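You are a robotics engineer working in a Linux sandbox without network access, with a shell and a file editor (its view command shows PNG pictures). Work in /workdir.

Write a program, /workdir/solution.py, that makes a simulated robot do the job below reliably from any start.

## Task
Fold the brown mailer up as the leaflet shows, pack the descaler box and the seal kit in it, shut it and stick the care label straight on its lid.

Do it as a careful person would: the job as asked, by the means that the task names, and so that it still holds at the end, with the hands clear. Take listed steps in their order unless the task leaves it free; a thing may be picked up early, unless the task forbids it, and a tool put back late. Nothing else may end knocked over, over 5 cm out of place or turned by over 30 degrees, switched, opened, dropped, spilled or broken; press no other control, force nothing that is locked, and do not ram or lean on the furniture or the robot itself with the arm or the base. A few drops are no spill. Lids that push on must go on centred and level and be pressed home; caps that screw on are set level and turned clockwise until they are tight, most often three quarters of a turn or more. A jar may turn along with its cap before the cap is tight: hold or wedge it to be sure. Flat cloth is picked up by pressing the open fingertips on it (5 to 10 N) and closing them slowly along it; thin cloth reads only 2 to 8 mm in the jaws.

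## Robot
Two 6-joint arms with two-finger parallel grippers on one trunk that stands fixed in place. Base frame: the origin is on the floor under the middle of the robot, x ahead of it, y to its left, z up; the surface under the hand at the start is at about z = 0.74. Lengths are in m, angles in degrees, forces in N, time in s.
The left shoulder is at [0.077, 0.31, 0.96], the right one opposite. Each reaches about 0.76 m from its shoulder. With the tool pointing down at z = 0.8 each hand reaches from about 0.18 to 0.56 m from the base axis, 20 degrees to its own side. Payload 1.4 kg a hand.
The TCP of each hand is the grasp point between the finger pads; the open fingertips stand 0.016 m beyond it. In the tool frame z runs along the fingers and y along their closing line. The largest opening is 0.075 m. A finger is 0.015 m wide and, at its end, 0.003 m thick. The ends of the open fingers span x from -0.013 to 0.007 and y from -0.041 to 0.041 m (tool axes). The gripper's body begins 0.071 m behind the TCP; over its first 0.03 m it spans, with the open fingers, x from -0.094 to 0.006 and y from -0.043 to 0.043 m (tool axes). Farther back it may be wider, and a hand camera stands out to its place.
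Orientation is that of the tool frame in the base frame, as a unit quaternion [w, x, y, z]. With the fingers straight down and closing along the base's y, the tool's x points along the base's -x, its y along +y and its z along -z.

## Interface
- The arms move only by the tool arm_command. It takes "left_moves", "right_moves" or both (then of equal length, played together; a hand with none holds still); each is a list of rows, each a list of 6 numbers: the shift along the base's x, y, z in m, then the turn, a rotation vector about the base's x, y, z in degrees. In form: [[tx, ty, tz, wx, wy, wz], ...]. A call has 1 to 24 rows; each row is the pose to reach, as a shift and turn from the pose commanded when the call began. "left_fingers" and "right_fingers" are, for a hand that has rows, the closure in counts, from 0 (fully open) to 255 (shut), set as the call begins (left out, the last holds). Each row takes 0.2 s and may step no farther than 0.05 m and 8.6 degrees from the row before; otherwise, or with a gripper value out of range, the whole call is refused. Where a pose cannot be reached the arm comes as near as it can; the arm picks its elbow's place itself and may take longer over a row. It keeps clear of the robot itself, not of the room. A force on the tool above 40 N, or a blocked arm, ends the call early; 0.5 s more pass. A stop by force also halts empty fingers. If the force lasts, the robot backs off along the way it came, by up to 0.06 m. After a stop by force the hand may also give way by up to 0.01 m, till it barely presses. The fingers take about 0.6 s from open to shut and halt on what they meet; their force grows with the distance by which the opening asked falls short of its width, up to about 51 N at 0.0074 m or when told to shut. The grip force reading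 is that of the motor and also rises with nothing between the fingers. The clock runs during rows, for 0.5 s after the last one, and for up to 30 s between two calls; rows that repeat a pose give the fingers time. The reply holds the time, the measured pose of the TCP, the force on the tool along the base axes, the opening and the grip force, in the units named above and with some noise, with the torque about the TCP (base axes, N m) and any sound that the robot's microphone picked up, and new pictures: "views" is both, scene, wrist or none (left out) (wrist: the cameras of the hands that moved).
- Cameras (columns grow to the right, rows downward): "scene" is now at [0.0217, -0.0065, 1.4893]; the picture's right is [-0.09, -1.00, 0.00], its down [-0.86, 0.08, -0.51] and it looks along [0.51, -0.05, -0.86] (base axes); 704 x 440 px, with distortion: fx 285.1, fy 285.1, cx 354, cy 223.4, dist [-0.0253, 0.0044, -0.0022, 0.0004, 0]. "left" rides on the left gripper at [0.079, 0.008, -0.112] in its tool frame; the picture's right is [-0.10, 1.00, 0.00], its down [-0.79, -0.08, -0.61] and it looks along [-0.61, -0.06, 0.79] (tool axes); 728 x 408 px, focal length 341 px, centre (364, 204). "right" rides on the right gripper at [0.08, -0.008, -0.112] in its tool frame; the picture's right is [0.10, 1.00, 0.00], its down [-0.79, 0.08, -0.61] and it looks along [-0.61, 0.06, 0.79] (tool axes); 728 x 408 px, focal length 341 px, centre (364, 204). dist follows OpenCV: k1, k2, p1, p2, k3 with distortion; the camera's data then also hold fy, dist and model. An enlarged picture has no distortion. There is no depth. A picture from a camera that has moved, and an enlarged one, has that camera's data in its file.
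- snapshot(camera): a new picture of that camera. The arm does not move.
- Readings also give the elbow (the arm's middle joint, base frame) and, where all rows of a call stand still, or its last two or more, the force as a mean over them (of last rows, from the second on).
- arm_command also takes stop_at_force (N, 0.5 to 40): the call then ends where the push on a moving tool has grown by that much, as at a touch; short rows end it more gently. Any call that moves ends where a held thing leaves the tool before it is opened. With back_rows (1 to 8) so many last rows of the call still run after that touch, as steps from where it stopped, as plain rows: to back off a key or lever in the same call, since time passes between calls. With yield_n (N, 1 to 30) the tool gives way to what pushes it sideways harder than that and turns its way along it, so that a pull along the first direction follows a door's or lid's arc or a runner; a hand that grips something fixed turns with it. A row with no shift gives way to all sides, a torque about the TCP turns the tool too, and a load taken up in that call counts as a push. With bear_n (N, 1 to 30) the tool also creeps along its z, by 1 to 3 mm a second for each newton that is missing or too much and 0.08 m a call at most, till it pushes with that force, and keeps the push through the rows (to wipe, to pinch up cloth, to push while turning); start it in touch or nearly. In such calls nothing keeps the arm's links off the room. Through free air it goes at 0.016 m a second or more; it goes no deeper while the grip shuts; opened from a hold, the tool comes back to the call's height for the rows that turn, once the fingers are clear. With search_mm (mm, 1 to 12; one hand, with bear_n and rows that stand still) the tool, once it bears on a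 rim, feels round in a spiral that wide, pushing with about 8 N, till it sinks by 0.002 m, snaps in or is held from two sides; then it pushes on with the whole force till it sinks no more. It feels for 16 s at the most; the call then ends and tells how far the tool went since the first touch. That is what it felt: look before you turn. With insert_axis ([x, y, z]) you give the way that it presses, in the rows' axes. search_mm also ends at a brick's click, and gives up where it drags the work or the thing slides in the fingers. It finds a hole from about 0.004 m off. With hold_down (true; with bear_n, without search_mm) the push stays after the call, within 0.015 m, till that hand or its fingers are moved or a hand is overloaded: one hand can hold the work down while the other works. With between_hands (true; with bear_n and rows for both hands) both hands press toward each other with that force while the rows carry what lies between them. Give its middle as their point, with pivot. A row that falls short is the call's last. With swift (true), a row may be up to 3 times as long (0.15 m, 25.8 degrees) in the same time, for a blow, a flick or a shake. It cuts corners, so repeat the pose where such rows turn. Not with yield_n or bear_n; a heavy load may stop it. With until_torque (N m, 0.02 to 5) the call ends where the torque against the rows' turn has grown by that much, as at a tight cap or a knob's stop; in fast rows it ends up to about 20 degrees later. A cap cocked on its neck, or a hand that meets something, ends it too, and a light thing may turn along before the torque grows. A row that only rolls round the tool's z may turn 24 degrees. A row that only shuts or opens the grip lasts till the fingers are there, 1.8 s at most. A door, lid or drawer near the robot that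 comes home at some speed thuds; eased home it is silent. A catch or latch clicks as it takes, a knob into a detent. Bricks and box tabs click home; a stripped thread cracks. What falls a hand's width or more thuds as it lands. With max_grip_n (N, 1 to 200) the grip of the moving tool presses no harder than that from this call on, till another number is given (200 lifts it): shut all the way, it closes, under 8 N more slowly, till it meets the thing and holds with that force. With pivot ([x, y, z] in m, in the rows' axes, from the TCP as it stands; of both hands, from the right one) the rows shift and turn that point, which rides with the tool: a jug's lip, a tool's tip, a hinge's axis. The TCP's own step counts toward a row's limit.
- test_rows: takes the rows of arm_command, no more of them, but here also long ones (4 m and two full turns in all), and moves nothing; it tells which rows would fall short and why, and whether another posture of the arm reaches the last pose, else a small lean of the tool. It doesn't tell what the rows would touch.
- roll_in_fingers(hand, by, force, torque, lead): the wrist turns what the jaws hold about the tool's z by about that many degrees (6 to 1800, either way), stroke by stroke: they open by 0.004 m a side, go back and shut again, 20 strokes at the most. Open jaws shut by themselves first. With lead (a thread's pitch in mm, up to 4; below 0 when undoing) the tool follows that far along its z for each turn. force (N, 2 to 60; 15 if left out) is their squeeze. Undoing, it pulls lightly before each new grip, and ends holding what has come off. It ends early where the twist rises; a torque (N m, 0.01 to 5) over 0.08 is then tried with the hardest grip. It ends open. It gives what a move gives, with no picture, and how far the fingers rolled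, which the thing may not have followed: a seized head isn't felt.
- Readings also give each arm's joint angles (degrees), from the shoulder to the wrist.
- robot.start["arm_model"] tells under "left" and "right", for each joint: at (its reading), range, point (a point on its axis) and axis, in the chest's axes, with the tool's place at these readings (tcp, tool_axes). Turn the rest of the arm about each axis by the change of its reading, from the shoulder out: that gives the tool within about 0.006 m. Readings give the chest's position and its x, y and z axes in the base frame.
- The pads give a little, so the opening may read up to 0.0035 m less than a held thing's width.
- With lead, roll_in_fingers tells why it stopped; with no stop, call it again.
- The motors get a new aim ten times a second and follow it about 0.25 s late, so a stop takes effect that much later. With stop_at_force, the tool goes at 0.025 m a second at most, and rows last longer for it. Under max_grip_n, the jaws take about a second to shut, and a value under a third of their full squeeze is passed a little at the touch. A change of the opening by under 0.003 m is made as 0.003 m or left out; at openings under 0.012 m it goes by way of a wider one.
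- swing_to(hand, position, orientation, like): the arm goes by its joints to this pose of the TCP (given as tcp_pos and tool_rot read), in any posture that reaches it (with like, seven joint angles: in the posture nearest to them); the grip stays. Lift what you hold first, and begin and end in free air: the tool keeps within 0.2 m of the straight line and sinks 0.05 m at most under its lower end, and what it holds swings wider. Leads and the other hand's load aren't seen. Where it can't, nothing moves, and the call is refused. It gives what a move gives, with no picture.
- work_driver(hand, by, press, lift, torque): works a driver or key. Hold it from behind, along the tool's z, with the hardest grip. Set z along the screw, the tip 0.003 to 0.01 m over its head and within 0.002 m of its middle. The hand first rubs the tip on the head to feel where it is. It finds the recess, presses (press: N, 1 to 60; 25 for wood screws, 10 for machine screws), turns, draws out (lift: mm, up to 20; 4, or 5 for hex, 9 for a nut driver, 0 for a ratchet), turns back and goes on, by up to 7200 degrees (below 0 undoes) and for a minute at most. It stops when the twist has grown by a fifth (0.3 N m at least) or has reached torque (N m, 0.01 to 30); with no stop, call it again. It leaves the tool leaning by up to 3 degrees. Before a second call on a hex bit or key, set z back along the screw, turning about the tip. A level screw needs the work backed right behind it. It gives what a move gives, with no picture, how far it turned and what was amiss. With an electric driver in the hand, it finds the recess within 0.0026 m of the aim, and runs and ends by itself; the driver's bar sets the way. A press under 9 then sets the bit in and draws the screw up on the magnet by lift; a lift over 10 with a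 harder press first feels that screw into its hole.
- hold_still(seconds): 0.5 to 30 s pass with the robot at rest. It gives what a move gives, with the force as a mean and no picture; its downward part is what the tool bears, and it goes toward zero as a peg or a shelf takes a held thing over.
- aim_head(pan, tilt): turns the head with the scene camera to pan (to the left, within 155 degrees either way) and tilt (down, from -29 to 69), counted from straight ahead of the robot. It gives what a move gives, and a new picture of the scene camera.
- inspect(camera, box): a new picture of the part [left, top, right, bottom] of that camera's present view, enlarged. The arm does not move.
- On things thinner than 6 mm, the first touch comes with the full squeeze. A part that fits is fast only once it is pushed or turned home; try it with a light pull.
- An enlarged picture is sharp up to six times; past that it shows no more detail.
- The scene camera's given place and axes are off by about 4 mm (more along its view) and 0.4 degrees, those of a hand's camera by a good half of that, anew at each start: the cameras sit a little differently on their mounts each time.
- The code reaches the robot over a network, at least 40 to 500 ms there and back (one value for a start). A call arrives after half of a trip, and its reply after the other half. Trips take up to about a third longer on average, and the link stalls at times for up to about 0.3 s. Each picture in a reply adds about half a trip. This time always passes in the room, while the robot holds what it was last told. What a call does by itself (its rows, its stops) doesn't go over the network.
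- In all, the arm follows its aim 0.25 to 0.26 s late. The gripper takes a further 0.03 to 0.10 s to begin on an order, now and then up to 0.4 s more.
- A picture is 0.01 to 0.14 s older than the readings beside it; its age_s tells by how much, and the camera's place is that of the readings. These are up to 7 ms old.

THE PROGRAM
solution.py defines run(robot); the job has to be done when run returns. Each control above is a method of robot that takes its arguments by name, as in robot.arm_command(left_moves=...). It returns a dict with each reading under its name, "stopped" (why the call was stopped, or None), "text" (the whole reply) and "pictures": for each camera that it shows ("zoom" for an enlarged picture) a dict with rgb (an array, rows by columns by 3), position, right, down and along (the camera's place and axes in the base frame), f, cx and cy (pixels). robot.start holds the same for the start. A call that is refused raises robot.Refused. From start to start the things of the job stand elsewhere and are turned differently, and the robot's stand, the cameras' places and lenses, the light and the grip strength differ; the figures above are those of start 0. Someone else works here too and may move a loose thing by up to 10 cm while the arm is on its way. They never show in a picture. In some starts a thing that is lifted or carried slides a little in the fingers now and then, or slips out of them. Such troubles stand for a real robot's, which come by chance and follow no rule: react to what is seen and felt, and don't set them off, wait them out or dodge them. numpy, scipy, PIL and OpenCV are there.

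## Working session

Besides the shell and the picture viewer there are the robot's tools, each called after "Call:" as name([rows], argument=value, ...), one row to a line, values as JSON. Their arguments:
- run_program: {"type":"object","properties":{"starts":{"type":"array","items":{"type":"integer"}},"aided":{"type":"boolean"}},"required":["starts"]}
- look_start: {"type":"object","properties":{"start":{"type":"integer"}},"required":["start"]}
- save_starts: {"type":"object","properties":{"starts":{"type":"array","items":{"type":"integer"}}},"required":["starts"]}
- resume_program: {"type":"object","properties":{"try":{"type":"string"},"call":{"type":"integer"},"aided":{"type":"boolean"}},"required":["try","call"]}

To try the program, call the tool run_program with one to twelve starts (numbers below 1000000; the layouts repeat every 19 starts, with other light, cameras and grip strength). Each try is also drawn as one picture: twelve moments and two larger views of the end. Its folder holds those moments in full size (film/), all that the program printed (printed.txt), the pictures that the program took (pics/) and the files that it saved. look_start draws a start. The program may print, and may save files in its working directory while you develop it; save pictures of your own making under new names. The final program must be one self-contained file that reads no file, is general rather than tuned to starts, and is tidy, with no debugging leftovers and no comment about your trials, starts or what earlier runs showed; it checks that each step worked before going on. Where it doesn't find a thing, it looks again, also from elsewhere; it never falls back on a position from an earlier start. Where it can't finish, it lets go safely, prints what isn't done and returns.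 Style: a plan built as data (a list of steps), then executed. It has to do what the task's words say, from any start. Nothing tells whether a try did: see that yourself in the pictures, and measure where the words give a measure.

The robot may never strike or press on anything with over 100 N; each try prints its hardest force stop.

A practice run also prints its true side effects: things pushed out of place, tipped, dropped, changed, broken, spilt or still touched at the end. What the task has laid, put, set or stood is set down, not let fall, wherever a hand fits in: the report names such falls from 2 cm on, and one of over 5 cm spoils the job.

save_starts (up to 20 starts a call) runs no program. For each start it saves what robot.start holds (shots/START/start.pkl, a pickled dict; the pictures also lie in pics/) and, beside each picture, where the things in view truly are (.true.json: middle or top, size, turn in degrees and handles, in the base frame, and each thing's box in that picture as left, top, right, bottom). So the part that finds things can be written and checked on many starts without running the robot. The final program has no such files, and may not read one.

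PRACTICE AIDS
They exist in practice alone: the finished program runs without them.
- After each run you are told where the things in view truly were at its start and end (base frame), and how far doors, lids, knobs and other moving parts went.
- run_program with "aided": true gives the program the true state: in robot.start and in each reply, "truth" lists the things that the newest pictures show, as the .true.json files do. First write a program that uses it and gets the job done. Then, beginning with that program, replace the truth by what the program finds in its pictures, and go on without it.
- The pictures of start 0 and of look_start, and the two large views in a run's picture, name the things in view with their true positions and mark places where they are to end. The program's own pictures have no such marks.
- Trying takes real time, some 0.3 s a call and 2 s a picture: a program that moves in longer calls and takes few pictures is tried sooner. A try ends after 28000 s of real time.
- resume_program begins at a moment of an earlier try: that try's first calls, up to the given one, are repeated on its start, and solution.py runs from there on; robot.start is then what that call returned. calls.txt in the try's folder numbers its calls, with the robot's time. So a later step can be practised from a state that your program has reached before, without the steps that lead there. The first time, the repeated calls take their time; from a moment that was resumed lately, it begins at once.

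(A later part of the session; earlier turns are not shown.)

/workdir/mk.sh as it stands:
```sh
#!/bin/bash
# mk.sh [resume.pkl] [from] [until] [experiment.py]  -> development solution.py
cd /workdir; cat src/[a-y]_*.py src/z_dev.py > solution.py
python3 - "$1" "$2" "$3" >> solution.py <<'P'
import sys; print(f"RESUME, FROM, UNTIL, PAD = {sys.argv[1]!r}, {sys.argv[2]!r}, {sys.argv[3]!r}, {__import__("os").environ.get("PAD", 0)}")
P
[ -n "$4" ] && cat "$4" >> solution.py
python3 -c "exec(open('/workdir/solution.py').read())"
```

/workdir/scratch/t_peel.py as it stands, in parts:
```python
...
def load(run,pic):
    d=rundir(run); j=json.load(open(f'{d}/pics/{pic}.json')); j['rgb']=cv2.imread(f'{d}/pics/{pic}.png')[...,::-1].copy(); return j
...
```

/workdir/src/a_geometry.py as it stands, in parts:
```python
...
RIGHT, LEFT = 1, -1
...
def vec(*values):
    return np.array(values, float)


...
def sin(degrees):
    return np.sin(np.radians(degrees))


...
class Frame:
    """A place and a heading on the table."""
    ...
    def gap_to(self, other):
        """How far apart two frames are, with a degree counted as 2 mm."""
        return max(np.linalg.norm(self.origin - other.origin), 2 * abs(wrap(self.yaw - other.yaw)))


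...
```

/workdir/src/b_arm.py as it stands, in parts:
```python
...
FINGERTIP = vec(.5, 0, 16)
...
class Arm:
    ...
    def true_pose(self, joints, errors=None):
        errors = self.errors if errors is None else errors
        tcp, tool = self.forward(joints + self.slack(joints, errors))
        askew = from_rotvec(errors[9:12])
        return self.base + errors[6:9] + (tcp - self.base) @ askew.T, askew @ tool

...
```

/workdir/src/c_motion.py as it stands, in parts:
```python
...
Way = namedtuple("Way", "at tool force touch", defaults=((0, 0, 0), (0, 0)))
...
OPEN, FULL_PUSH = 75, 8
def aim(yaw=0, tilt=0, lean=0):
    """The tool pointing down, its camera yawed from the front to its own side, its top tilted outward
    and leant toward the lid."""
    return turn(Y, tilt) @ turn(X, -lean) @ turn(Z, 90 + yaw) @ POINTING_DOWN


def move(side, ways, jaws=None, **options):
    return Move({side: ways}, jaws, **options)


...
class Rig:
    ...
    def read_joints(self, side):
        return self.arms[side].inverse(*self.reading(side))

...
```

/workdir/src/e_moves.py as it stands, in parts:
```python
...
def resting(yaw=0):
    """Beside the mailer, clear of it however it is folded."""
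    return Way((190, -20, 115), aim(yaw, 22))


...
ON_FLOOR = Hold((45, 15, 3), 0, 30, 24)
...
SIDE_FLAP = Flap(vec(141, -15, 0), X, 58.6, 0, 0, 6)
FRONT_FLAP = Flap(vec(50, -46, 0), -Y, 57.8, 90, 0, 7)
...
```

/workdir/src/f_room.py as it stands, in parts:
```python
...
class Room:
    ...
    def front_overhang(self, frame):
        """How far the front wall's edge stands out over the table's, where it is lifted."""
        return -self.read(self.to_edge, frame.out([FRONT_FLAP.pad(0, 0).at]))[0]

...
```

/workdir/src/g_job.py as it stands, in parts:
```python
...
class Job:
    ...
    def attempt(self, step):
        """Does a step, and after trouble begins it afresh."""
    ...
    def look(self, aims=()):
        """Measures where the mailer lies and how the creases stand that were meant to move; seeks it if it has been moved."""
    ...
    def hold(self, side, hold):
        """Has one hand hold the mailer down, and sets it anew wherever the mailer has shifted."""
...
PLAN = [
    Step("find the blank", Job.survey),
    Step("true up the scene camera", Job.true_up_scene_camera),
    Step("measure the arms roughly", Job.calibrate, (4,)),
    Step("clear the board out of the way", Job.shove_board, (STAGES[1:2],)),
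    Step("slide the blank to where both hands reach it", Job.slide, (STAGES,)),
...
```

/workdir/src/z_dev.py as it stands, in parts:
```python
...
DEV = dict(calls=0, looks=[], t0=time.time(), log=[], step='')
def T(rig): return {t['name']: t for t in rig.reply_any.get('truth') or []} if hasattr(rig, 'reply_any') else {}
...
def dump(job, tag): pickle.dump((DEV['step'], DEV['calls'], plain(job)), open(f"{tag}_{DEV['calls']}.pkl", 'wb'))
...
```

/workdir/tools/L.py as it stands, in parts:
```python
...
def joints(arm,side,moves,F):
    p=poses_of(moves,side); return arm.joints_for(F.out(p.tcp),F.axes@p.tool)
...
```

```bash
cd /workdir; cat src/b_arm.py; sed -n 1,60p src/a_geometry.py
```

```text
# ---------------------------------------------------------------- the arms

SHOULDER_OFFSET, UPPER_ARM, FOREARM, WRIST = 20, 264, vec(245, 0, 60), 74
ELBOW_STRAIGHT = -np.degrees(np.arctan2(FOREARM[0], FOREARM[2]))
TOOL_AT_ZERO = np.column_stack([-Z, Y, X])
WRIST_TO_TCP = vec(43.9, 0, 166.4)
FINGERTIP = vec(.5, 0, 16)
BLADE = vec(*[(x, way * half, -back) for x, back, half in ((6.5, 0, 1.7), (-5.5, 0, 1.7), (7, 8, 3.1), (-12.8, 8, 3.1))
              for way in (1, -1)])
PRESSED_CARD = 1
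LINK_MASSES = vec(1.47, .98, .47, .4, .6)
JOINT_STIFFNESS = vec(80, 80, 80, 20, 10, 10) * 1000
JOINT_FRICTION = vec(.14, .4, .24, .33, .22, .18)
# An arm's errors: joint offsets, the shoulder's shift and turn, the camera's, and four joints' sag.
USUAL_ERRORS = np.r_[np.zeros(18), .05, .08, .35, .3]
ERROR_SPREAD = vec(.7, .7, .7, 2, 2, 2.5, 8, 8, 5, .6, .6, .6, 2, 2, 2, .22, .22, .22, .06, .08, .35, .3)
# Balls that roughly fill a hand: their middles in the tool's frame, and their radii.
HAND_BALLS = vec((-4, 0, 2, 15), (-20, 0, -30, 30), *((x, y, -82, 36) for x in (-18, -70) for y in (-22, 22)),
                 (-44, 0, -125, 42), (-44, 0, -166, 45), (20, 0, -135, 14), (48, 0, -128, 14), (80, 0, -118, 22))
Sighting = namedtuple("Sighting", "joints mount_place mount_axes place axes weight")


class Arm:
    """Kinematics of one arm, as its motors read it and as its hand camera shows it to be."""

    def __init__(self, side, start):
        model = start["arm_model"][HAND[side]]
        chest = np.array(start["chest position"]) * 1000 - TABLE_TOP
        self.base = chest + np.array(model["point"][0]) * (1000, 1000, 0)
        ranges = np.delete(np.array(model["range"]), 2, 0) - vec(0, 0, 90, 0, 90, 0)[:, None]
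        self.low, self.high = np.sort(ranges * vec(side, 1, 1, 1, side, side)[:, None]).T
        self.low[2] = max(self.low[2], ELBOW_STRAIGHT + 5)
        self.errors = USUAL_ERRORS
        self.sightings = self.touches = ()

    def chain(self, joints):
        """Points on the six joint axes with the TCP after them, the axes, and the tool's orientation."""
        yaw, shoulder, elbow, pitch, swing, roll = np.moveaxis(joints, -1, 0)
        plane = turn(Z, yaw)
        wrist = plane @ turn(Y, shoulder + elbow + pitch)
        tool = wrist @ turn(Z, -swing) @ turn(X, roll) @ TOOL_AT_ZERO
        links = [np.broadcast_to(self.base, tool.shape[:-1]), plane @ X * SHOULDER_OFFSET,
                 plane @ turn(Y, shoulder) @ Z * UPPER_ARM, plane @ turn(Y, shoulder + elbow) @ FOREARM,
                 wrist @ X * WRIST, np.zeros(tool.shape[:-1]), tool @ WRIST_TO_TCP]
        axes = [plane @ Z, plane @ Y, plane @ Y, plane @ Y, -wrist @ Z, tool @ Z]
        return np.cumsum(links, 0), np.array(axes), tool

    def forward(self, joints):
        points, _, tool = self.chain(joints)
        return points[-1], tool

    def inverse(self, tcp, tool):
        """Joint angles for poses of the TCP; nan where they are out of reach."""
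        wrist = tcp - tool @ WRIST_TO_TCP - self.base
        yaw = heading(wrist)
        rest = turn(Z, -yaw) @ tool @ TOOL_AT_ZERO.T
        swing = np.arcsin(np.clip(-rest[..., 1, 0], -1, 1))
        slope = np.arctan2(-rest[..., 2, 0], rest[..., 0, 0])
        roll = np.arctan2(-rest[..., 1, 2], rest[..., 1, 1])
        out = np.hypot(wrist[..., 0], wrist[..., 1]) - SHOULDER_OFFSET - WRIST * np.cos(slope)
        up = wrist[..., 2] + WRIST * np.sin(slope)
        forearm = np.linalg.norm(FOREARM)
        cosine = (out ** 2 + up ** 2 - UPPER_ARM ** 2 - forearm ** 2) / (2 * UPPER_ARM * forearm)
        bend = np.arccos(np.where(np.abs(cosine) < 1, cosine, np.nan))
        shoulder = np.arctan2(out, up) - np.arctan2(forearm * np.sin(bend), UPPER_ARM + forearm * cosine)
        elbow = bend + np.radians(ELBOW_STRAIGHT)
        return np.stack([yaw, *np.degrees([shoulder, elbow, wrap(slope - shoulder - elbow, 2 * np.pi), swing, roll])], -1)

    def margin(self, joints):
        """Roughly how far the hand can go on before a joint is at its limit or the arm is stretched out."""
        to_limit = 3 * np.minimum(joints - self.low, self.high - joints).min(-1)
        to_stretch = (UPPER_ARM + np.linalg.norm(FOREARM)) / 8 * np.radians(joints[..., 2] - ELBOW_STRAIGHT) ** 2
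        return np.nan_to_num(np.minimum(to_limit, to_stretch), nan=-270)

    def give(self, joints, force, point):
        """How far the soft joints give when they push with this force at this point of the tool."""
        points, axes, tool = self.chain(joints)
        lever = points[-1] + apply(tool, point) - points[:6]
        return np.degrees(np.moveaxis((np.cross(lever, force) * axes).sum(-1), 0, -1) / JOINT_STIFFNESS)

    def slack(self, joints, errors):
        """How far each joint truly stands from its reading."""
        points, axes, tool = self.chain(joints)
        middles = [*(points[1:4] + points[2:5]) / 2, points[5], points[5] + tool @ Z * 85]
        slack = errors[:6] + 0 * joints
        for joint in (1, 2, 3, 4):
            moment = sum(np.cross(middle - points[joint], -.00981 * mass * Z)
                         for middle, mass in zip(middles[joint - 1:], LINK_MASSES[joint - 1:]))
            slack[..., joint] += errors[17 + joint] * (moment * axes[joint]).sum(-1)
        return slack

    def true_pose(self, joints, errors=None):
        errors = self.errors if errors is None else errors
        tcp, tool = self.forward(joints + self.slack(joints, errors))
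        askew = from_rotvec(errors[9:12])
        return self.base + errors[6:9] + (tcp - self.base) @ askew.T, askew @ tool

    def joints_for(self, tcp, tool):
        """The joint readings at which the TCP truly is at these poses."""
        askew = from_rotvec(self.errors[9:12])
        joints = self.inverse(self.base + (tcp - self.base - self.errors[6:9]) @ askew, askew.T @ tool)
        return joints - self.slack(joints - self.errors[:6], self.errors)

    def balls(self, joints):
        """Middles and radii of balls that roughly fill the forearm and the hand."""
        tcp, tool = self.true_pose(joints)
        points, axes, _ = self.chain(joints)
        links = [*np.linspace(*points[2:4], 7), points[4], points[4] - 50 * axes[4]]
        return [(at, 50) for at in links] + [(tcp + tool @ ball[:3], ball[3]) for ball in HAND_BALLS]

    def camera_pose(self, joints, mount_place, mount_axes, errors):
        tcp, tool = self.true_pose(joints, errors)
        return tcp + apply(tool, mount_place + errors[12:15]), tool @ from_rotvec(errors[15:18]) @ mount_axes

    def mount(self, view, joints):
        tcp, tool = self.forward(joints)
        return (view.place - tcp) @ tool, tool.T @ view.axes

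    def true_view(self, view, joints):
        place, axes = self.camera_pose(joints, *self.mount(view, joints), self.errors)
        return view._replace(place=place, axes=axes)

    def sight(self, view, joints, faces):
        """Measures the camera's true pose by its picture of the flat blank, and learns from it."""
        believed = self.true_view(view, joints)
        fit = fit_rim(lit_warmth(view), .06, lambda change: (believed.moved(change), faces), np.zeros(6),
                      vec(20, 20, 20, 4, 4, 4), (40, 25, 12, 6, 4, 3) if len(self.sightings) < 3 else (15, 8, 4, 3))
        if fit.matches < 130:
            return False
        measured = believed.moved(fit.values)
        # The arm also stands a little off in ways that no model catches, about its TCP.
        about_tcp = np.eye(6)
        about_tcp[:3, 3:] = -np.cross(np.eye(3), np.radians(self.true_pose(joints)[0] - measured.place)).T
        doubt = np.linalg.inv(fit.information) + about_tcp * vec(.5, .5, .4, .12, .12, .12) ** 2 @ about_tcp.T
        self.sightings += (Sighting(joints, *self.mount(view, joints), measured.place, measured.axes,
                                    np.linalg.inv(np.linalg.cholesky(doubt))),)
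        self.learn()
        return True

    def touch(self, joints):
        """Learns from the closed fingers resting on the flat blank."""
        self.touches += (joints,)
        self.learn()

    def learn(self):
        """Fits the arm's errors to the camera poses that were measured and to the touches."""
        seen = Sighting(*map(np.array, zip(*self.sightings)))

        def misfit(errors):
            place, axes = self.camera_pose(seen.joints, seen.mount_place, seen.mount_axes, errors)
            off = np.hstack([place - seen.place, to_rotvec(axes @ seen.axes.transpose(0, 2, 1))])
            heights = vec(*((tcp + (FINGERTIP + BLADE) @ tool.T)[:, 2].min() for tcp, tool in
                            (self.true_pose(joints, errors) for joints in self.touches)))
            return np.r_[(errors - USUAL_ERRORS) / ERROR_SPREAD, apply(seen.weight, off).ravel(), (heights - PRESSED_CARD) / .4]

        self.errors = least_squares(misfit, self.errors, loss="soft_l1", f_scale=2, max_nfev=15).x


"""Folds a card mailer with two arms, packs it, shuts it and sticks a label on its lid.

Lengths are in mm, with z counted from the table top, and angles in degrees.
The mailer's frame has u along its length to the right and v toward its lid.
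"""
import re
from collections import namedtuple
from contextlib import suppress
from copy import copy
from itertools import islice

import cv2
import numpy as np
from scipy.ndimage import distance_transform_edt, map_coordinates
from scipy.optimize import least_squares
from scipy.spatial.transform import Rotation

RIGHT, LEFT = 1, -1
HAND = {RIGHT: "right", LEFT: "left"}


class Trouble(Exception):
    """Something keeps a step from going on."""


class OutOfReach(Trouble):
    """A movement was not begun, since a hand cannot reach all of it."""


# ---------------------------------------------------------------- geometry

def vec(*values):
    return np.array(values, float)


X, Y, Z = np.eye(3)
TABLE_TOP = vec(0, 0, 740)


def sin(degrees):
    return np.sin(np.radians(degrees))


def cos(degrees):
    return np.cos(np.radians(degrees))


def wrap(degrees, period=360):
    return (degrees + period / 2) % period - period / 2


def heading(direction):
    return np.degrees(np.arctan2(direction[..., 1], direction[..., 0]))


def turn(axis, degrees):
    """Rotation matrix about a unit axis, or a stack of them for an array of angles."""
    cross = np.array([[0, -axis[2], axis[1]], [axis[2], 0, -axis[0]], [-axis[1], axis[0], 0]])
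    angle = np.radians(degrees)[..., None, None]
    return np.eye(3) + np.sin(angle) * cross + (1 - np.cos(angle)) * (cross @ cross)
```

```bash
cd /workdir; cat > exp/pry2.py <<'E'
BASE = dict(tilt=3, lean=0, yaw=0, jaws=OPEN, push=4.5, bite=6, down=3, rows=3, top=4, tilt2=None, dwell=0)
VARS = [dict(), dict(push=3, bite=4.5), dict(push=2, bite=4), dict(push=3, bite=3), dict(push=1.5, bite=2.5),
        dict(tilt=1.5), dict(tilt=5), dict(lean=10), dict(lean=-10), dict(yaw=7), dict(yaw=-7), dict(rows=1), dict(rows=10),
        dict(down=7), dict(jaws=0, tilt=-5), dict(jaws=0, tilt=-5, push=3, bite=4.5), dict(jaws=0, tilt=-15, push=3, bite=4.5),
        dict(jaws=0, tilt=0, push=3, bite=4.5), dict(tilt=1.5, push=3, bite=4.5), dict(lean=10, push=3, bite=4.5), dict(rows=0), dict(rows=0, push=3, bite=4.5), dict()]
def experiment(job):
    for s in PLAN[:7]: DEV['step'] = s.task; job.attempt(s)
    res = []
    def truth(): return T(job.rig)
    def tpose(): m = truth()['brown mailer']; return vec(*np.array(m['centre'][:2]) * 1000, m['yaw'])
    try:
      for fl, side, name in ((FRONT_FLAP, RIGHT, 'front wall'), (SIDE_FLAP, RIGHT, 'right inner wall'), (SIDE_FLAP, LEFT, 'left inner wall')):
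        if name == 'front wall' and job.room.front_overhang(job.frame) > 0: continue
        DEV['step'] = name; job.hold(-side, ON_FLOOR)
        if fl is FRONT_FLAP: job.rig.play([move(side, [resting(90)])], job.frame)
        def height():
            t = truth(); a = lambda n: t.get('brown mailer ' + n, {}).get('now', np.nan)
            if fl is FRONT_FLAP: return a(name)
            o = a(name.replace('inner', 'outer')); w = a(name.split()[0] + ' wall top')
            return np.nan_to_num(o) * 2.07 + np.nan_to_num(w) * 1.05 + a(name)
        first = True
        for k, v in enumerate(VARS):
            p = type('P', (), {**BASE, **v})
            def pad(beyond, up, push=0, down=0):
                au, av, _ = fl.outward
                tool = aim(fl.yaw + p.yaw, p.tilt * au + p.lean * abs(av), p.tilt * av - p.lean * abs(au))
                return Way(fl.hinge + (fl.length + beyond) * fl.outward + (up + 6 * sin(abs(p.lean))) * Z, tool, -push * fl.outward - down * Z,
                           (0, np.sign(tool[:, 1] @ fl.outward) * (p.jaws / 2 if p.jaws else -1.7)))
            play = lambda ways, **o: job.rig.play([move(side, ways, p.jaws, **o)], job.frame)
            if first: play([pad(12, 80), pad(10, 15)]); first = False; off = job.frame.pose - tpose()
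            elif p.jaws != jaws: play([pad(10, 22)], wait=2)
            jaws = p.jaws
            play([pad(9, 10), pad(8, 6), pad(7, 2.5), pad(7, 0, 0, p.down)], step=8)
            h0 = height()
            play([pad(0, 0, p.push, p.down), pad(0, 0, p.bite, p.down)] + ([pad(0, 0, p.push)] + [pad(0, p.top * (i + 1) / p.rows, p.push) for i in range(p.rows)] if p.rows else [pad(0, p.top, p.push)]), step=5 if p.rows < 2 else 3)
            h1 = height(); tcp, tool = job.rig.arms[side].true_pose(job.rig.read_joints(side)); a, b = job.rig.arms[side].true_pose(job.rig.joints[side])
            d = (job.frame.axes.T @ (tcp + tool @ FINGERTIP - a - b @ FINGERTIP)) * (side, 1, 1)
            play([pad(1, p.top), pad(8, p.top + 1), pad(9, 14)], step=5)
            h2 = height()
            if h2 > .15: play([pad(-8, 14), pad(-8, 1, 0, 4), pad(-8, 1, 0, 4), pad(-8, 14), pad(9, 14)], step=12)
            res.append((name, k, h0, h1, h2, d @ fl.outward, d[2]))
            job.frame = Frame(*(tpose() + off))
            if job.frame.gap_to(job.holder.frame) > 4:
                job.rig.play([move(side, [80])], job.frame); job.look(); job.hold(-side, ON_FLOOR); first = True
        job.rig.play([move(side, [80, resting(fl.yaw), resting()])], job.frame)
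    finally: pickle.dump((VARS, res), open('res.pkl', 'wb')); DEV['say'] = len(res)
E
cat > scratch/t_pry4.py <<'E'
import sys,glob,pickle,numpy as np
R={}
for d in sorted(glob.glob(f'runs/{sys.argv[1]}_start*')):
    try: V,res=pickle.load(open(d+'/res.pkl','rb'))
    except Exception as e: print(d,e); continue
    for r in res: R.setdefault(r[1],{}).setdefault(r[0],[]).append(r[2:])
for k,v in enumerate(V):
    o=''
    for n in ('front wall','right inner wall','left inner wall'):
        a=np.array(R.get(k,{}).get(n,[])).reshape(-1,5)
        o+=' | '+''.join('?' if np.isnan(x[1]) else str(int(min(9,max(0,round(x[1]))))) if x[3]>-6 else '.' for x in a)+' '+''.join('?' if np.isnan(x[2]) else str(int(min(9,max(0,round(x[2]))))) for x in a)
    print(f'{k:2d}',o,' '.join(f'{a}={b}' for a,b in v.items()))
E
PAD=1900 ./mk.sh "" "" "" exp/pry2.py
```

```text
(no output)
```

Call:
run_program(starts=[437,515,414,417,408,315], aided=true)

```text
start 437: the program ran to its end; ended at 1112 s after 467 calls; force stops 0; side effects: cs box is still touched; picture: runs/123_start437/film.png
truly, at the start (base frame, m): brown mailer middle [0.326, -0.061, 0.741], turned -56.0 degrees; descaler box middle [0.409, 0.203, 0.757], turned -75.0 degrees; brown mailer inside top [0.329, -0.058, 0.742], turned -56.0 degrees; seal kit middle [0.489, 0.228, 0.757], turned -70.0 degrees; care label middle [0.295, -0.404, 0.815], turned -91.0 degrees; brown mailer left back ear middle [0.331, 0.062, 0.741], turned to 0.0 degrees (shut 90.0, open 0.0); brown mailer left lid wing middle [0.397, 0.101, 0.741], turned to 0.0 degrees (shut 90.0, open 0.0); brown mailer left wall top middle [0.247, 0.056, 0.741], turned to -0.0 degrees (shut 90.0, open 0.0); brown mailer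 left inner wall middle [0.229, 0.082, 0.741], turned to -0.0 degrees (shut 90.0, open 0.0); brown mailer right front ear middle [0.32, -0.183, 0.741], turned to -0.0 degrees (shut 90.0, open 0.0); brown mailer front wall middle [0.264, -0.102, 0.741], turned to 0.0 degrees (shut 90.0, open 0.0); brown mailer left outer wall middle [0.264, 0.03, 0.741], turned to -0.0 degrees (shut 90.0, open 0.0); brown mailer right outer wall middle [0.387, -0.152, 0.741], turned to -0.0 degrees (shut 90.0, open 0.0); brown mailer right wall top middle [0.405, -0.178, 0.741], turned to -0.0 degrees (shut 90.0, open 0.0); brown mailer back wall middle [0.388, -0.019, 0.741], turned to -0.0 degrees (shut 90.0, open 0.0); care set board middle [0.449, 0.216, 0.744], turned -73.0 degrees
truly, at the end (base frame, m): brown mailer middle [0.372, -0.067, 0.741], turned -90.0 degrees; descaler box middle [0.4, 0.232, 0.757], turned -76.0 degrees; brown mailer inside top [0.376, -0.067, 0.742], turned -90.0 degrees; seal kit middle [0.48, 0.257, 0.757], turned -71.0 degrees; care label middle [0.295, -0.404, 0.815], turned -91.0 degrees; brown mailer right outer wall middle [0.373, -0.177, 0.741], turned to 0.0 degrees (shut 90.0, open 0.0); brown mailer right back ear middle [0.446, -0.165, 0.741], turned to 0.1 degrees (shut 90.0, open 0.0); brown mailer back wall middle [0.447, -0.067, 0.741], turned to 0.1 degrees (shut 90.0, open 0.0); brown mailer right wall top middle [0.373, -0.208, 0.741], turned to -0.0 degrees (shut 90.0, open 0.0); brown mailer right front ear middle [0.299, -0.166, 0.741], turned to 0.0 degrees (shut 90.0, open 0.0); brown mailer front wall middle [0.297, -0.067, 0.741], turned to 0.0 degrees (shut 90.0, open 0.0); brown mailer right inner wall middle [0.373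, -0.239, 0.741], turned to -0.0 degrees (shut 90.0, open 0.0); brown mailer left inner wall middle [0.371, 0.105, 0.741], turned to 0.0 degrees (shut 90.0, open 0.0); brown mailer left wall top middle [0.371, 0.074, 0.741], turned to -0.0 degrees (shut 90.0, open 0.0); brown mailer right lid wing middle [0.522, -0.16, 0.741], turned to 0.2 degrees (shut 90.0, open 0.0); brown mailer lid middle [0.521, -0.066, 0.741], turned to -0.1 degrees (shut 90.0, open 0.0)
truly, parts that move: brown mailer left back ear turns from 90 (shut) to 0 (open) degrees: 0 at the start, 0 to 0.2 on the way, 0.2 at the end; brown mailer left lid wing turns from 90 (shut) to 0 (open) degrees: 0 at the start, 0 to 0.1 on the way, 0 at the end; brown mailer left wall top turns from 90 (shut) to 0 (open) degrees: -0 at the start, -0.1 to 1.8 on the way, -0 at the end; brown mailer left inner wall turns from 90 (shut) to 0 (open) degrees: -0 at the start, -0.1 to 1.7 on the way, 0 at the end; brown mailer right front ear turns from 90 (shut) to 0 (open) degrees: -0 at the start, -0 to -0 on the way, 0 at the end; brown mailer front wall turns from 90 (shut) to 0 (open) degrees: 0 at the start, 0 to 5.4 on the way, 0 at the end; brown mailer left outer wall turns from 90 (shut) to 0 (open) degrees: -0 at the start, -0 to 1.7 on the way, 0 at the end; brown mailer right outer wall turns from 90 (shut) to 0 (open) degrees: -0 at the start, -0 to 1.6 on the way, 0 at the end
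#204 [360.5 -66.8 -92.6] e[-6.5 -0.8 -0.6] s0.78 
  #250 [364.5 -67.5 -90.4] e[-6.5 -0.5 -0.4] s0.83 
  #253 [364.6 -67.4 -90.4] e[-6.4 -0.4 -0.4] s0.84 
  #257 [364.5 -67.5 -90.4] e[-6.5 -0.5 -0.4] s0.83 
  #366 [365.8 -67.  -90.2] e[-6.2 -1.  -0.2] s0.95 
  #370 [365.7 -67.  -90.2] e[-6.3 -1.  -0.2] s0.95 
MOVED
  #50 descaler box [-9. 29.  0.] near 74 in clear the board out of the way
  #50 seal kit [-9. 29.  0.] near 78 in clear the board out of the way
  #50 care set board [-9. 29.  0.] near 66 in clear the board out of the way

====================================================================================================================================================================================================================================================================================================================================================================================================================================================================================================================================================================================================================================================================================================================================================================================================================================================================================================================================================================================================================================================================================================================================================================================================================================================================================================================================================================================================================================================================================================================================================================================================================================================================================================================================================================================================================================================================================================================================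========================================
 DONE calls 467 real 849 sim 1111.9 clicks 0 retries [] 69

start 515: the program ran to its end; ended at 1027 s after 440 calls; force stops 0; side effects: cs box is still touched; picture: runs/123_start515/film.png
truly, at the start (base frame, m): brown mailer middle [0.33, -0.107, 0.741], turned -94.0 degrees; descaler box middle [0.275, 0.246, 0.757], turned -111.0 degrees; brown mailer inside top [0.334, -0.107, 0.742], turned -94.0 degrees; seal kit middle [0.355, 0.22, 0.757], turned -106.0 degrees; care label middle [0.321, -0.427, 0.815], turned -99.0 degrees; brown mailer left inner wall middle [0.342, 0.065, 0.741], turned to -0.0 degrees (shut 90.0, open 0.0); brown mailer left wall top middle [0.34, 0.034, 0.741], turned to -0.0 degrees (shut 90.0, open 0.0); brown mailer left outer wall middle [0.338, 0.003, 0.741], turned to -0.0 degrees (shut 90.0, open 0.0); brown mailer left front ear middle [0.264, -0.004, 0.741], turned to -0.0 degrees (shut 90.0, open 0.0); care set board middle [0.315, 0.233, 0.744], turned -108.0 degrees; brown mailer right outer wall middle [0.323, -0.217, 0.741], turned to -0.0 degrees (shut 90.0, open 0.0); brown mailer right wall top middle [0.32, -0.248, 0.741], turned to -0.0 degrees (shut 90.0, open 0.0); brown mailer left back ear middle [0.41, -0.014, 0.741], turned to 0.0 degrees (shut 90.0, open 0.0); brown mailer right inner wall middle [0.318, -0.278, 0.741], turned to -0.0 degrees (shut 90.0, open 0.0); brown mailer right back ear middle [0.396, -0.21, 0.741], turned to 0.0 degrees (shut 90.0, open 0.0); brown mailer right front ear middle [0.25, -0.2, 0.741], turned to -0.0 degrees (shut 90.0, open 0.0)
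truly, at the end (base frame, m): brown mailer middle [0.387, -0.089, 0.741], turned -90.0 degrees; descaler box middle [0.275, 0.246, 0.757], turned -111.0 degrees; brown mailer inside top [0.391, -0.089, 0.742], turned -90.0 degrees; seal kit middle [0.355, 0.22, 0.757], turned -106.0 degrees; care label middle [0.321, -0.427, 0.815], turned -99.0 degrees; brown mailer right outer wall middle [0.387, -0.199, 0.741], turned to 0.0 degrees (shut 90.0, open 0.0); brown mailer right back ear middle [0.46, -0.187, 0.741], turned to 0.4 degrees (shut 90.0, open 0.0); brown mailer back wall middle [0.462, -0.089, 0.741], turned to 0.1 degrees (shut 90.0, open 0.0); brown mailer right wall top middle [0.387, -0.23, 0.741], turned to -0.0 degrees (shut 90.0, open 0.0); brown mailer right front ear middle [0.314, -0.187, 0.741], turned to 0.3 degrees (shut 90.0, open 0.0); brown mailer front wall middle [0.313, -0.088, 0.741], turned to 0.0 degrees (shut 90.0, open 0.0); brown mailer right inner wall middle [0.387, -0.26, 0.741], turned to -0.0 degrees (shut 90.0, open 0.0); brown mailer left inner wall middle [0.387, 0.083, 0.741], turned to 0.1 degrees (shut 90.0, open 0.0); brown mailer right lid wing middle [0.536, -0.183, 0.741], turned to 0.0 degrees (shut 90.0, open 0.0); brown mailer left wall top middle [0.387, 0.053, 0.741], turned to -0.1 degrees (shut 90.0, open 0.0); brown mailer lid middle [0.536, -0.089, 0.741], turned to -0.1 degrees (shut 90.0, open 0.0)
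truly, parts that move: brown mailer left inner wall turns from 90 (shut) to 0 (open) degrees: -0 at the start, -0.1 to 1.9 on the way, 0.1 at the end; brown mailer left wall top turns from 90 (shut) to 0 (open) degrees: -0 at the start, -0.1 to 1.9 on the way, -0.1 at the end; brown mailer left outer wall turns from 90 (shut) to 0 (open) degrees: -0 at the start, -0 to 2.1 on the way, 0 at the end; brown mailer left front ear turns from 90 (shut) to 0 (open) degrees: -0 at the start, -0 to -0 on the way, 0 at the end; brown mailer right outer wall turns from 90 (shut) to 0 (open) degrees: -0 at the start, -0 to 1.6 on the way, 0 at the end; brown mailer right wall top turns from 90 (shut) to 0 (open) degrees: -0 at the start, -0.1 to 1.2 on the way, -0 at the end; brown mailer left back ear turns from 90 (shut) to 0 (open) degrees: 0 at the start, 0 to 0.2 on the way, 0.1 at the end; brown mailer right inner wall turns from 90 (shut) to 0 (open) degrees: -0 at the start, -0.1 to 1.2 on the way, -0 at the end
-0.4] s0.82 
  #159 [379.  -88.1 -93.1] e[-2.  -4.1 -0.1] s0.82 
  #162 [379.  -88.  -93.1] e[-2.  -4.  -0.1] s0.87 
  #166 [378.9 -88.2 -93.1] e[-2.1 -4.2 -0.1] s0.82 
  #203 [382.6 -89.5 -91.3] e[-1.4 -4.5 -0.3] s0.95 
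  #210 [382.8 -89.7 -91.3] e[-2.2 -4.7 -0.3] s0.84 
  #213 [382.7 -89.8 -91.3] e[-1.3 -3.8 -0.3] s0.85 
  #217 [382.6 -89.9 -91.2] e[-1.4 -3.9 -0.2] s0.83 
  #322 [385.7 -92.1 -90.4] e[-2.3 -4.1 -0.4] s0.95 
  #339 [385.9 -92.2 -90.4] e[-2.1 -4.2 -0.4] s0.96 
  #343 [385.7 -92.1 -90.5] e[-2.3 -4.1 -0.5] s0.95 
MOVED

============================================================================================================================================================================================================================================================================================================================================================================================================================================================================================================================================================================================================================================================================================================================================================================================================================================================================================================================================================================================================================================================================================================================================================================================================================================================================================================================================================================================================================================================================================================================================================================================================================================================================================================================================================================================================================================================================================================================================================================
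 DONE calls 440 real 800 sim 1026.4 clicks 0 retries [] 69

start 414: the program ran to its end; ended at 427 s after 152 calls; force stops 0; side effects: cs box is still touched; picture: runs/123_start414/film.png
truly, at the start (base frame, m): brown mailer middle [0.385, -0.165, 0.741], turned -69.0 degrees; descaler box middle [0.429, 0.181, 0.757], turned -11.0 degrees; brown mailer inside top [0.389, -0.163, 0.742], turned -69.0 degrees; seal kit middle [0.441, 0.264, 0.757], turned -6.0 degrees; care label middle [0.463, -0.465, 0.815], turned -91.0 degrees; brown mailer left inner wall middle [0.324, -0.004, 0.741], turned to -0.0 degrees (shut 90.0, open 0.0); brown mailer left wall top middle [0.335, -0.033, 0.741], turned to -0.0 degrees (shut 90.0, open 0.0); brown mailer right front ear middle [0.351, -0.283, 0.741], turned to -0.0 degrees (shut 90.0, open 0.0); brown mailer left outer wall middle [0.346, -0.062, 0.741], turned to -0.0 degrees (shut 90.0, open 0.0); brown mailer front wall middle [0.315, -0.191, 0.741], turned to 0.0 degrees (shut 90.0, open 0.0); brown mailer left front ear middle [0.282, -0.099, 0.741], turned to -0.0 degrees (shut 90.0, open 0.0); brown mailer right outer wall middle [0.424, -0.268, 0.741], turned to -0.0 degrees (shut 90.0, open 0.0); brown mailer right wall top middle [0.435, -0.297, 0.741], turned to -0.0 degrees (shut 90.0, open 0.0); brown mailer left back ear middle [0.419, -0.047, 0.741], turned to 0.0 degrees (shut 90.0, open 0.0); brown mailer right inner wall middle [0.446, -0.326, 0.741], turned to -0.0 degrees (shut 90.0, open 0.0); brown mailer right back ear middle [0.488, -0.231, 0.741], turned to 0.0 degrees (shut 90.0, open 0.0)
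truly, at the end (base frame, m): brown mailer middle [0.405, -0.1, 0.741], turned -93.0 degrees; descaler box middle [0.429, 0.181, 0.757], turned -11.0 degrees; brown mailer inside top [0.409, -0.101, 0.742], turned -93.0 degrees; brown mailer front wall middle [0.33, -0.097, 0.741], turned to 0.0 degrees (shut 90.0, open 0.0); brown mailer right front ear middle [0.327, -0.195, 0.741], turned to 0.3 degrees (shut 90.0, open 0.0); brown mailer left outer wall middle [0.41, 0.009, 0.741], turned to 0.0 degrees (shut 90.0, open 0.0); brown mailer left back ear middle [0.482, -0.006, 0.741], turned to 0.1 degrees (shut 90.0, open 0.0); brown mailer back wall middle [0.48, -0.104, 0.741], turned to 0.0 degrees (shut 90.0, open 0.0); brown mailer left wall top middle [0.411, 0.041, 0.741], turned to 0.1 degrees (shut 90.0, open 0.0); brown mailer right outer wall middle [0.4, -0.21, 0.741], turned to 0.4 degrees (shut 90.0, open 0.0); brown mailer left front ear middle [0.336, 0.001, 0.741], turned to 0.0 degrees (shut 90.0, open 0.0); brown mailer right wall top middle [0.399, -0.242, 0.741], turned to 0.1 degrees (shut 90.0, open 0.0); brown mailer left inner wall middle [0.413, 0.071, 0.741], turned to -0.0 degrees (shut 90.0, open 0.0); brown mailer left lid wing middle [0.558, -0.013, 0.741], turned to 0.0 degrees (shut 90.0, open 0.0); brown mailer lid middle [0.554, -0.107, 0.741], turned to -0.1 degrees (shut 90.0, open 0.0); brown mailer right inner wall middle [0.397, -0.272, 0.742], turned to -0.1 degrees (shut 90.0, open 0.0)
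truly, parts that move: brown mailer left inner wall turns from 90 (shut) to 0 (open) degrees: -0 at the start, -0 to -0 on the way, -0 at the end; brown mailer left wall top turns from 90 (shut) to 0 (open) degrees: -0 at the start, -0 to 0.1 on the way, 0.1 at the end; brown mailer right front ear turns from 90 (shut) to 0 (open) degrees: -0 at the start, -0 to 0.3 on the way, 0.3 at the end; brown mailer left outer wall turns from 90 (shut) to 0 (open) degrees: -0 at the start, -0 to -0 on the way, 0 at the end; brown mailer front wall turns from 90 (shut) to 0 (open) degrees: 0 at the start, 0 to 5.5 on the way, 0 at the end; brown mailer left front ear turns from 90 (shut) to 0 (open) degrees: -0 at the start, -0 to -0 on the way, 0 at the end; brown mailer right outer wall turns from 90 (shut) to 0 (open) degrees: -0 at the start, -0 to 0.5 on the way, 0.4 at the end; brown mailer right wall top turns from 90 (shut) to 0 (open) degrees: -0 at the start, -0 to 0.2 on the way, 0.1 at the end
1 cal 1.2>1.0 cal 1.5>1.5 cal 2.5>1.3 cal 1.6>1.0 cal 1.5>1.1 cal 1.1>0.8 touch 1.4>1.2  #80 [398.5 -91.1 -93.3] e[-4.5  8.9  0.7] s0.97 
 cal 1.2>0.8 cal 1.4>0.8 cal 0.6>0.4 cal 0.6>0.4 cal 0.8>0.5 cal 3.9>1.7 cal 3.7>1.3 cal 0.7>0.6 touch 0.6>0.8  #108 [398.6 -91.2 -93.3] e[-5.4  8.8  0.7] s0.96 
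  #114 [398.6 -91.3 -93.2] e[-4.4  8.7  0.8] s0.97 
   ! 150 right hand out of reach, approached as far as the arm can: row 2 (row 2: the arm would meet the other arm; short by 0.006 m and 1.0 degrees)
MOVED

============================================================================================================================================================================================================================================================================================================================================================================================================================================================================================================================================================================================================================================================================================================================================================================================================================================================================================================================================================================================================================================================================================================================================================================================================================================================================================================================================================================================================================================================================================================================================================================================================================================================================================================================================================================================================================================================================================================================================================================
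 TROUBLE a hand fell short of its path calls 152 real 309 sim 427.0 clicks 0 retries [] 8

start 417: the program ran to its end; ended at 413 s after 167 calls; force stops 0; side effects: cs box is still touched; cs box front is still touched; picture: runs/123_start417/film.png
truly, at the start (base frame, m): brown mailer middle [0.341, -0.009, 0.741], turned -100.0 degrees; descaler box middle [0.336, 0.233, 0.759], turned 49.0 degrees; brown mailer inside top [0.345, -0.009, 0.742], turned -100.0 degrees; seal kit middle [0.27, 0.285, 0.758], turned 54.0 degrees; care label middle [0.313, -0.463, 0.815], turned -55.0 degrees; brown mailer right outer wall middle [0.321, -0.117, 0.741], turned to -0.0 degrees (shut 90.0, open 0.0); brown mailer left front ear middle [0.287, 0.101, 0.741], turned to 0.0 degrees (shut 90.0, open 0.0); brown mailer right wall top middle [0.316, -0.148, 0.741], turned to 0.0 degrees (shut 90.0, open 0.0); brown mailer left wall top middle [0.366, 0.13, 0.741], turned to -0.1 degrees (shut 90.0, open 0.0); brown mailer right front ear middle [0.251, -0.092, 0.741], turned to -0.0 degrees (shut 90.0, open 0.0); brown mailer left outer wall middle [0.361, 0.1, 0.741], turned to -0.0 degrees (shut 90.0, open 0.0); brown mailer left inner wall middle [0.372, 0.16, 0.741], turned to -0.0 degrees (shut 90.0, open 0.0); brown mailer right inner wall middle [0.31, -0.178, 0.741], turned to 0.0 degrees (shut 90.0, open 0.0); brown mailer right back ear middle [0.395, -0.118, 0.741], turned to -0.0 degrees (shut 90.0, open 0.0); brown mailer front wall middle [0.268, 0.005, 0.741], turned to 0.1 degrees (shut 90.0, open 0.0); care set board middle [0.303, 0.259, 0.745], turned 52.0 degrees
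truly, at the end (base frame, m): brown mailer middle [0.387, -0.046, 0.741], turned -92.0 degrees; descaler box middle [0.311, 0.252, 0.757], turned 50.0 degrees; brown mailer inside top [0.391, -0.046, 0.742], turned -92.0 degrees; seal kit middle [0.246, 0.303, 0.757], turned 55.0 degrees; care label middle [0.313, -0.463, 0.815], turned -55.0 degrees; brown mailer front wall middle [0.312, -0.043, 0.741], turned to 0.0 degrees (shut 90.0, open 0.0); brown mailer right front ear middle [0.31, -0.142, 0.741], turned to 0.0 degrees (shut 90.0, open 0.0); brown mailer left outer wall middle [0.391, 0.064, 0.741], turned to 0.0 degrees (shut 90.0, open 0.0); brown mailer left back ear middle [0.464, 0.049, 0.741], turned to 0.2 degrees (shut 90.0, open 0.0); brown mailer back wall middle [0.462, -0.049, 0.741], turned to 0.0 degrees (shut 90.0, open 0.0); brown mailer left wall top middle [0.392, 0.095, 0.741], turned to 0.1 degrees (shut 90.0, open 0.0); brown mailer right outer wall middle [0.383, -0.156, 0.741], turned to 0.4 degrees (shut 90.0, open 0.0); brown mailer left front ear middle [0.318, 0.055, 0.741], turned to 0.0 degrees (shut 90.0, open 0.0); brown mailer right wall top middle [0.382, -0.187, 0.741], turned to 0.0 degrees (shut 90.0, open 0.0); brown mailer left inner wall middle [0.393, 0.126, 0.741], turned to 0.0 degrees (shut 90.0, open 0.0); brown mailer left lid wing middle [0.54, 0.042, 0.741], turned to 0.2 degrees (shut 90.0, open 0.0)
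truly, parts that move: brown mailer right outer wall turns from 90 (shut) to 0 (open) degrees: -0 at the start, -0 to 0.4 on the way, 0.4 at the end; brown mailer left front ear turns from 90 (shut) to 0 (open) degrees: 0 at the start, 0 to 0 on the way, 0 at the end; brown mailer right wall top turns from 90 (shut) to 0 (open) degrees: 0 at the start, 0 to 0.2 on the way, 0 at the end; brown mailer left wall top turns from 90 (shut) to 0 (open) degrees: -0.1 at the start, -0.1 to 0.1 on the way, 0.1 at the end; brown mailer right front ear turns from 90 (shut) to 0 (open) degrees: -0 at the start, -0 to -0 on the way, 0 at the end; brown mailer left outer wall turns from 90 (shut) to 0 (open) degrees: -0 at the start, -0 to -0 on the way, 0 at the end; brown mailer left inner wall turns from 90 (shut) to 0 (open) degrees: -0 at the start, -0 to -0 on the way, 0 at the end; brown mailer right inner wall turns from 90 (shut) to 0 (open) degrees: 0 at the start, 0 to 0 on the way, -0 at the end
3 touch 1.1>1.0  #123 [383.7 -44.8 -93. ] e[-1.3  1.2 -0. ] s0.90 
  #129 [383.6 -44.9 -93. ] e[-1.4  1.1  0. ] s0.91 
   ! 165 right hand out of reach, approached as far as the arm can: row 3 (row 3: the arm would meet the other arm; short by 0.006 m and 1.0 degrees)
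MOVED
  #49 descaler box [-25.  19.  -2.] near 55 in clear the board out of the way
  #49 seal kit [-24.  18.  -1.] near 137 in clear the board out of the way
  #49 care set board [-25.  18.  -1.] near 98 in clear the board out of the way

============================================================================================================================================================================================================================================================================================================================================================================================================================================================================================================================================================================================================================================================================================================================================================================================================================================================================================================================================================================================================================================================================================================================================================================================================================================================================================================================================================================================================================================================================================================================================================================================================================================================================================================================================================================================================================================================================================================================================================================
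 TROUBLE a hand fell short of its path calls 167 real 304 sim 413.1 clicks 0 retries [] 8

start 408: the program ran to its end; ended at 1094 s after 509 calls; force stops 0; side effects: cs box is still touched; picture: runs/123_start408/film.png
truly, at the start (base frame, m): brown mailer middle [0.472, -0.019, 0.741], turned 130.0 degrees; descaler box middle [0.483, 0.251, 0.757], turned 53.0 degrees; brown mailer inside top [0.469, -0.022, 0.742], turned 130.0 degrees; seal kit middle [0.414, 0.298, 0.757], turned 58.0 degrees; care label middle [0.521, -0.323, 0.815], turned -98.0 degrees; brown mailer right lid wing middle [0.298, -0.044, 0.741], turned to 0.0 degrees (shut 90.0, open 0.0); brown mailer tuck flap middle [0.304, -0.161, 0.741], turned to -0.0 degrees (shut 90.0, open 0.0); brown mailer lid middle [0.358, -0.115, 0.741], turned to -0.0 degrees (shut 90.0, open 0.0); brown mailer right back ear middle [0.353, 0.009, 0.741], turned to 0.0 degrees (shut 90.0, open 0.0); brown mailer back wall middle [0.415, -0.068, 0.741], turned to -0.0 degrees (shut 90.0, open 0.0); brown mailer left lid wing middle [0.419, -0.187, 0.741], turned to 0.0 degrees (shut 90.0, open 0.0); brown mailer right outer wall middle [0.401, 0.065, 0.741], turned to -0.0 degrees (shut 90.0, open 0.0); brown mailer right wall top middle [0.381, 0.089, 0.741], turned to -0.0 degrees (shut 90.0, open 0.0); brown mailer left back ear middle [0.48, -0.141, 0.741], turned to 0.0 degrees (shut 90.0, open 0.0); brown mailer right inner wall middle [0.361, 0.112, 0.741], turned to -0.0 degrees (shut 90.0, open 0.0); care set board middle [0.449, 0.274, 0.744], turned 56.0 degrees
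truly, at the end (base frame, m): brown mailer middle [0.402, -0.023, 0.741], turned -87.0 degrees; descaler box middle [0.483, 0.251, 0.757], turned 53.0 degrees; brown mailer inside top [0.406, -0.023, 0.742], turned -87.0 degrees; seal kit middle [0.414, 0.298, 0.757], turned 58.0 degrees; care label middle [0.521, -0.323, 0.815], turned -98.0 degrees; brown mailer right outer wall middle [0.409, -0.133, 0.741], turned to 0.0 degrees (shut 90.0, open 0.0); brown mailer right back ear middle [0.481, -0.117, 0.741], turned to 0.5 degrees (shut 90.0, open 0.0); brown mailer back wall middle [0.477, -0.018, 0.741], turned to 0.1 degrees (shut 90.0, open 0.0); brown mailer right wall top middle [0.411, -0.164, 0.741], turned to -0.0 degrees (shut 90.0, open 0.0); brown mailer right front ear middle [0.335, -0.125, 0.741], turned to 0.0 degrees (shut 90.0, open 0.0); brown mailer front wall middle [0.328, -0.027, 0.741], turned to 0.1 degrees (shut 90.0, open 0.0); brown mailer right inner wall middle [0.413, -0.194, 0.741], turned to 0.0 degrees (shut 90.0, open 0.0); brown mailer left inner wall middle [0.392, 0.149, 0.741], turned to -0.1 degrees (shut 90.0, open 0.0); brown mailer left wall top middle [0.394, 0.118, 0.741], turned to 0.0 degrees (shut 90.0, open 0.0); brown mailer right lid wing middle [0.557, -0.108, 0.741], turned to 0.1 degrees (shut 90.0, open 0.0); brown mailer lid middle [0.551, -0.014, 0.741], turned to -0.1 degrees (shut 90.0, open 0.0)
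truly, parts that move: brown mailer right lid wing turns from 90 (shut) to 0 (open) degrees: 0 at the start, 0 to 0.2 on the way, 0.1 at the end; brown mailer tuck flap turns from 90 (shut) to 0 (open) degrees: -0 at the start, -0 to 0.3 on the way, 0.3 at the end; brown mailer lid turns from 90 (shut) to 0 (open) degrees: -0 at the start, -0.2 to 0.1 on the way, -0.1 at the end; brown mailer right back ear turns from 90 (shut) to 0 (open) degrees: 0 at the start, 0 to 0.7 on the way, 0.5 at the end; brown mailer back wall turns from 90 (shut) to 0 (open) degrees: -0 at the start, -0.1 to 0.1 on the way, 0.1 at the end; brown mailer left lid wing turns from 90 (shut) to 0 (open) degrees: 0 at the start, 0 to 0.2 on the way, 0.1 at the end; brown mailer right outer wall turns from 90 (shut) to 0 (open) degrees: -0 at the start, -0 to 1.7 on the way, 0 at the end; brown mailer right wall top turns from 90 (shut) to 0 (open) degrees: -0 at the start, -0.1 to 0.8 on the way, -0 at the end
 1.6>1.1 touch 1.5>1.3  #170 [397.2 -19.3 -89.8] e[0.2 1.7 0.2] s0.95 
 cal 0.6>0.4 cal 1.5>0.7 cal 1.5>1.0 cal 0.7>0.4 cal 2.0>0.9 cal 2.7>1.6 cal 0.5>0.2 cal 1.2>0.7 touch 1.1>1.1  #195 [397.3 -19.2 -89.8] e[0.3 1.8 0.2] s0.95 
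  #201 [397.3 -19.3 -89.8] e[0.3 1.7 0.2] s0.94 
  #265 [401.2 -19.9 -87.7] e[ 0.2  2.1 -0.7] s0.93 
  #268 [401.1 -19.9 -87.6] e[ 0.1  2.1 -0.6] s0.87 
  #272 [401.2 -20.  -87.7] e[ 0.2  2.  -0.7] s0.92 
  #408 [403.1 -20.1 -86.9] e[0.1 1.9 0.1] s0.95 
  #412 [403.1 -20.1 -86.9] e[1.1 1.9 0.1] s0.95 
MOVED

============================================================================================================================================================================================================================================================================================================================================================================================================================================================================================================================================================================================================================================================================================================================================================================================================================================================================================================================================================================================================================================================================================================================================================================================================================================================================================================================================================================================================================================================================================================================================================================================================================================================================================================================================================================================================================================================================================================================================================================
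 DONE calls 509 real 828 sim 1093.5 clicks 0 retries [] 69

start 315: the program ran to its end; ended at 497 s after 204 calls; force stops 0; side effects: none; picture: runs/123_start315/film.png
truly, at the start (base frame, m): brown mailer middle [0.279, 0.106, 0.741], turned -106.0 degrees; descaler box middle [0.337, 0.342, 0.758], turned -89.0 degrees; brown mailer inside top [0.283, 0.105, 0.742], turned -106.0 degrees; seal kit middle [0.421, 0.347, 0.758], turned -84.0 degrees; care label middle [0.308, -0.315, 0.815], turned -71.0 degrees; brown mailer right wall top middle [0.241, -0.03, 0.741], turned to -0.0 degrees (shut 90.0, open 0.0); brown mailer right outer wall middle [0.249, 0.001, 0.741], turned to -0.0 degrees (shut 90.0, open 0.0); brown mailer right inner wall middle [0.232, -0.059, 0.741], turned to -0.0 degrees (shut 90.0, open 0.0); brown mailer right back ear middle [0.323, -0.008, 0.741], turned to -0.0 degrees (shut 90.0, open 0.0); brown mailer left inner wall middle [0.326, 0.272, 0.741], turned to -0.0 degrees (shut 90.0, open 0.0); brown mailer left wall top middle [0.318, 0.242, 0.741], turned to -0.1 degrees (shut 90.0, open 0.0); brown mailer left front ear middle [0.236, 0.221, 0.741], turned to -0.0 degrees (shut 90.0, open 0.0); brown mailer left outer wall middle [0.309, 0.212, 0.741], turned to 0.0 degrees (shut 90.0, open 0.0); brown mailer right front ear middle [0.182, 0.032, 0.741], turned to 0.0 degrees (shut 90.0, open 0.0); care set board middle [0.379, 0.344, 0.745], turned -87.0 degrees; brown mailer right lid wing middle [0.397, -0.025, 0.741], turned to -0.0 degrees (shut 90.0, open 0.0)
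truly, at the end (base frame, m): brown mailer middle [0.333, 0.036, 0.741], turned -105.0 degrees; descaler box middle [0.337, 0.366, 0.757], turned -90.0 degrees; brown mailer inside top [0.336, 0.035, 0.742], turned -105.0 degrees; seal kit middle [0.421, 0.37, 0.757], turned -85.0 degrees; brown mailer right front ear middle [0.236, -0.04, 0.741], turned to 0.3 degrees (shut 90.0, open 0.0); brown mailer front wall middle [0.261, 0.055, 0.741], turned to 0.0 degrees (shut 90.0, open 0.0); brown mailer left outer wall middle [0.362, 0.142, 0.741], turned to 0.0 degrees (shut 90.0, open 0.0); brown mailer left back ear middle [0.429, 0.111, 0.741], turned to 0.2 degrees (shut 90.0, open 0.0); brown mailer back wall middle [0.405, 0.016, 0.741], turned to 0.0 degrees (shut 90.0, open 0.0); brown mailer left wall top middle [0.37, 0.172, 0.741], turned to 0.2 degrees (shut 90.0, open 0.0); brown mailer left front ear middle [0.288, 0.15, 0.741], turned to 0.2 degrees (shut 90.0, open 0.0); brown mailer right outer wall middle [0.303, -0.07, 0.741], turned to 0.3 degrees (shut 90.0, open 0.0); brown mailer left inner wall middle [0.378, 0.201, 0.741], turned to 0.0 degrees (shut 90.0, open 0.0); brown mailer right wall top middle [0.295, -0.101, 0.741], turned to -0.0 degrees (shut 90.0, open 0.0); brown mailer left lid wing middle [0.501, 0.087, 0.741], turned to 0.2 degrees (shut 90.0, open 0.0); brown mailer lid middle [0.476, -0.004, 0.741], turned to -0.1 degrees (shut 90.0, open 0.0)
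truly, parts that move: brown mailer right wall top turns from 90 (shut) to 0 (open) degrees: -0 at the start, -0 to -0 on the way, -0 at the end; brown mailer right outer wall turns from 90 (shut) to 0 (open) degrees: -0 at the start, -0 to 0.3 on the way, 0.3 at the end; brown mailer right inner wall turns from 90 (shut) to 0 (open) degrees: -0 at the start, -0 to -0 on the way, -0 at the end; brown mailer right back ear turns from 90 (shut) to 0 (open) degrees: -0 at the start, -0 to 0.2 on the way, 0.2 at the end; brown mailer left inner wall turns from 90 (shut) to 0 (open) degrees: -0 at the start, -0 to -0 on the way, 0 at the end; brown mailer left wall top turns from 90 (shut) to 0 (open) degrees: -0.1 at the start, -0.1 to 0.3 on the way, 0.2 at the end; brown mailer left front ear turns from 90 (shut) to 0 (open) degrees: -0 at the start, -0 to 0.2 on the way, 0.2 at the end; brown mailer left outer wall turns from 90 (shut) to 0 (open) degrees: 0 at the start, 0 to 0.1 on the way, 0 at the end
5  0.6] s0.97 
  #139 [ 334.6   31.4 -106.3] e[ 2.6 -4.6  0.7] s0.98 
  #191 [ 335.7   31.2 -105.4] e[ 2.7 -4.8 -0.4] s0.80 
   ! 202 right hand out of reach, approached as far as the arm can: row 1 (row 1: the arm would meet the robot's body; short by 0.011 m and 2.0 degrees)
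MOVED
  #52 descaler box [ 0. 24.  0.] near 75 in clear the board out of the way
  #52 seal kit [ 0. 23.  0.] near 75 in clear the board out of the way
  #52 care set board [ 0. 23.  0.] near 64 in clear the board out of the way

============================================================================================================================================================================================================================================================================================================================================================================================================================================================================================================================================================================================================================================================================================================================================================================================================================================================================================================================================================================================================================================================================================================================================================================================================================================================================================================================================================================================================================================================================================================================================================================================================================================================================================================================================================================================================================================================================================================================================================================
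 TROUBLE a hand fell short of its path calls 204 real 357 sim 496.9 clicks 0 retries [] 14
```

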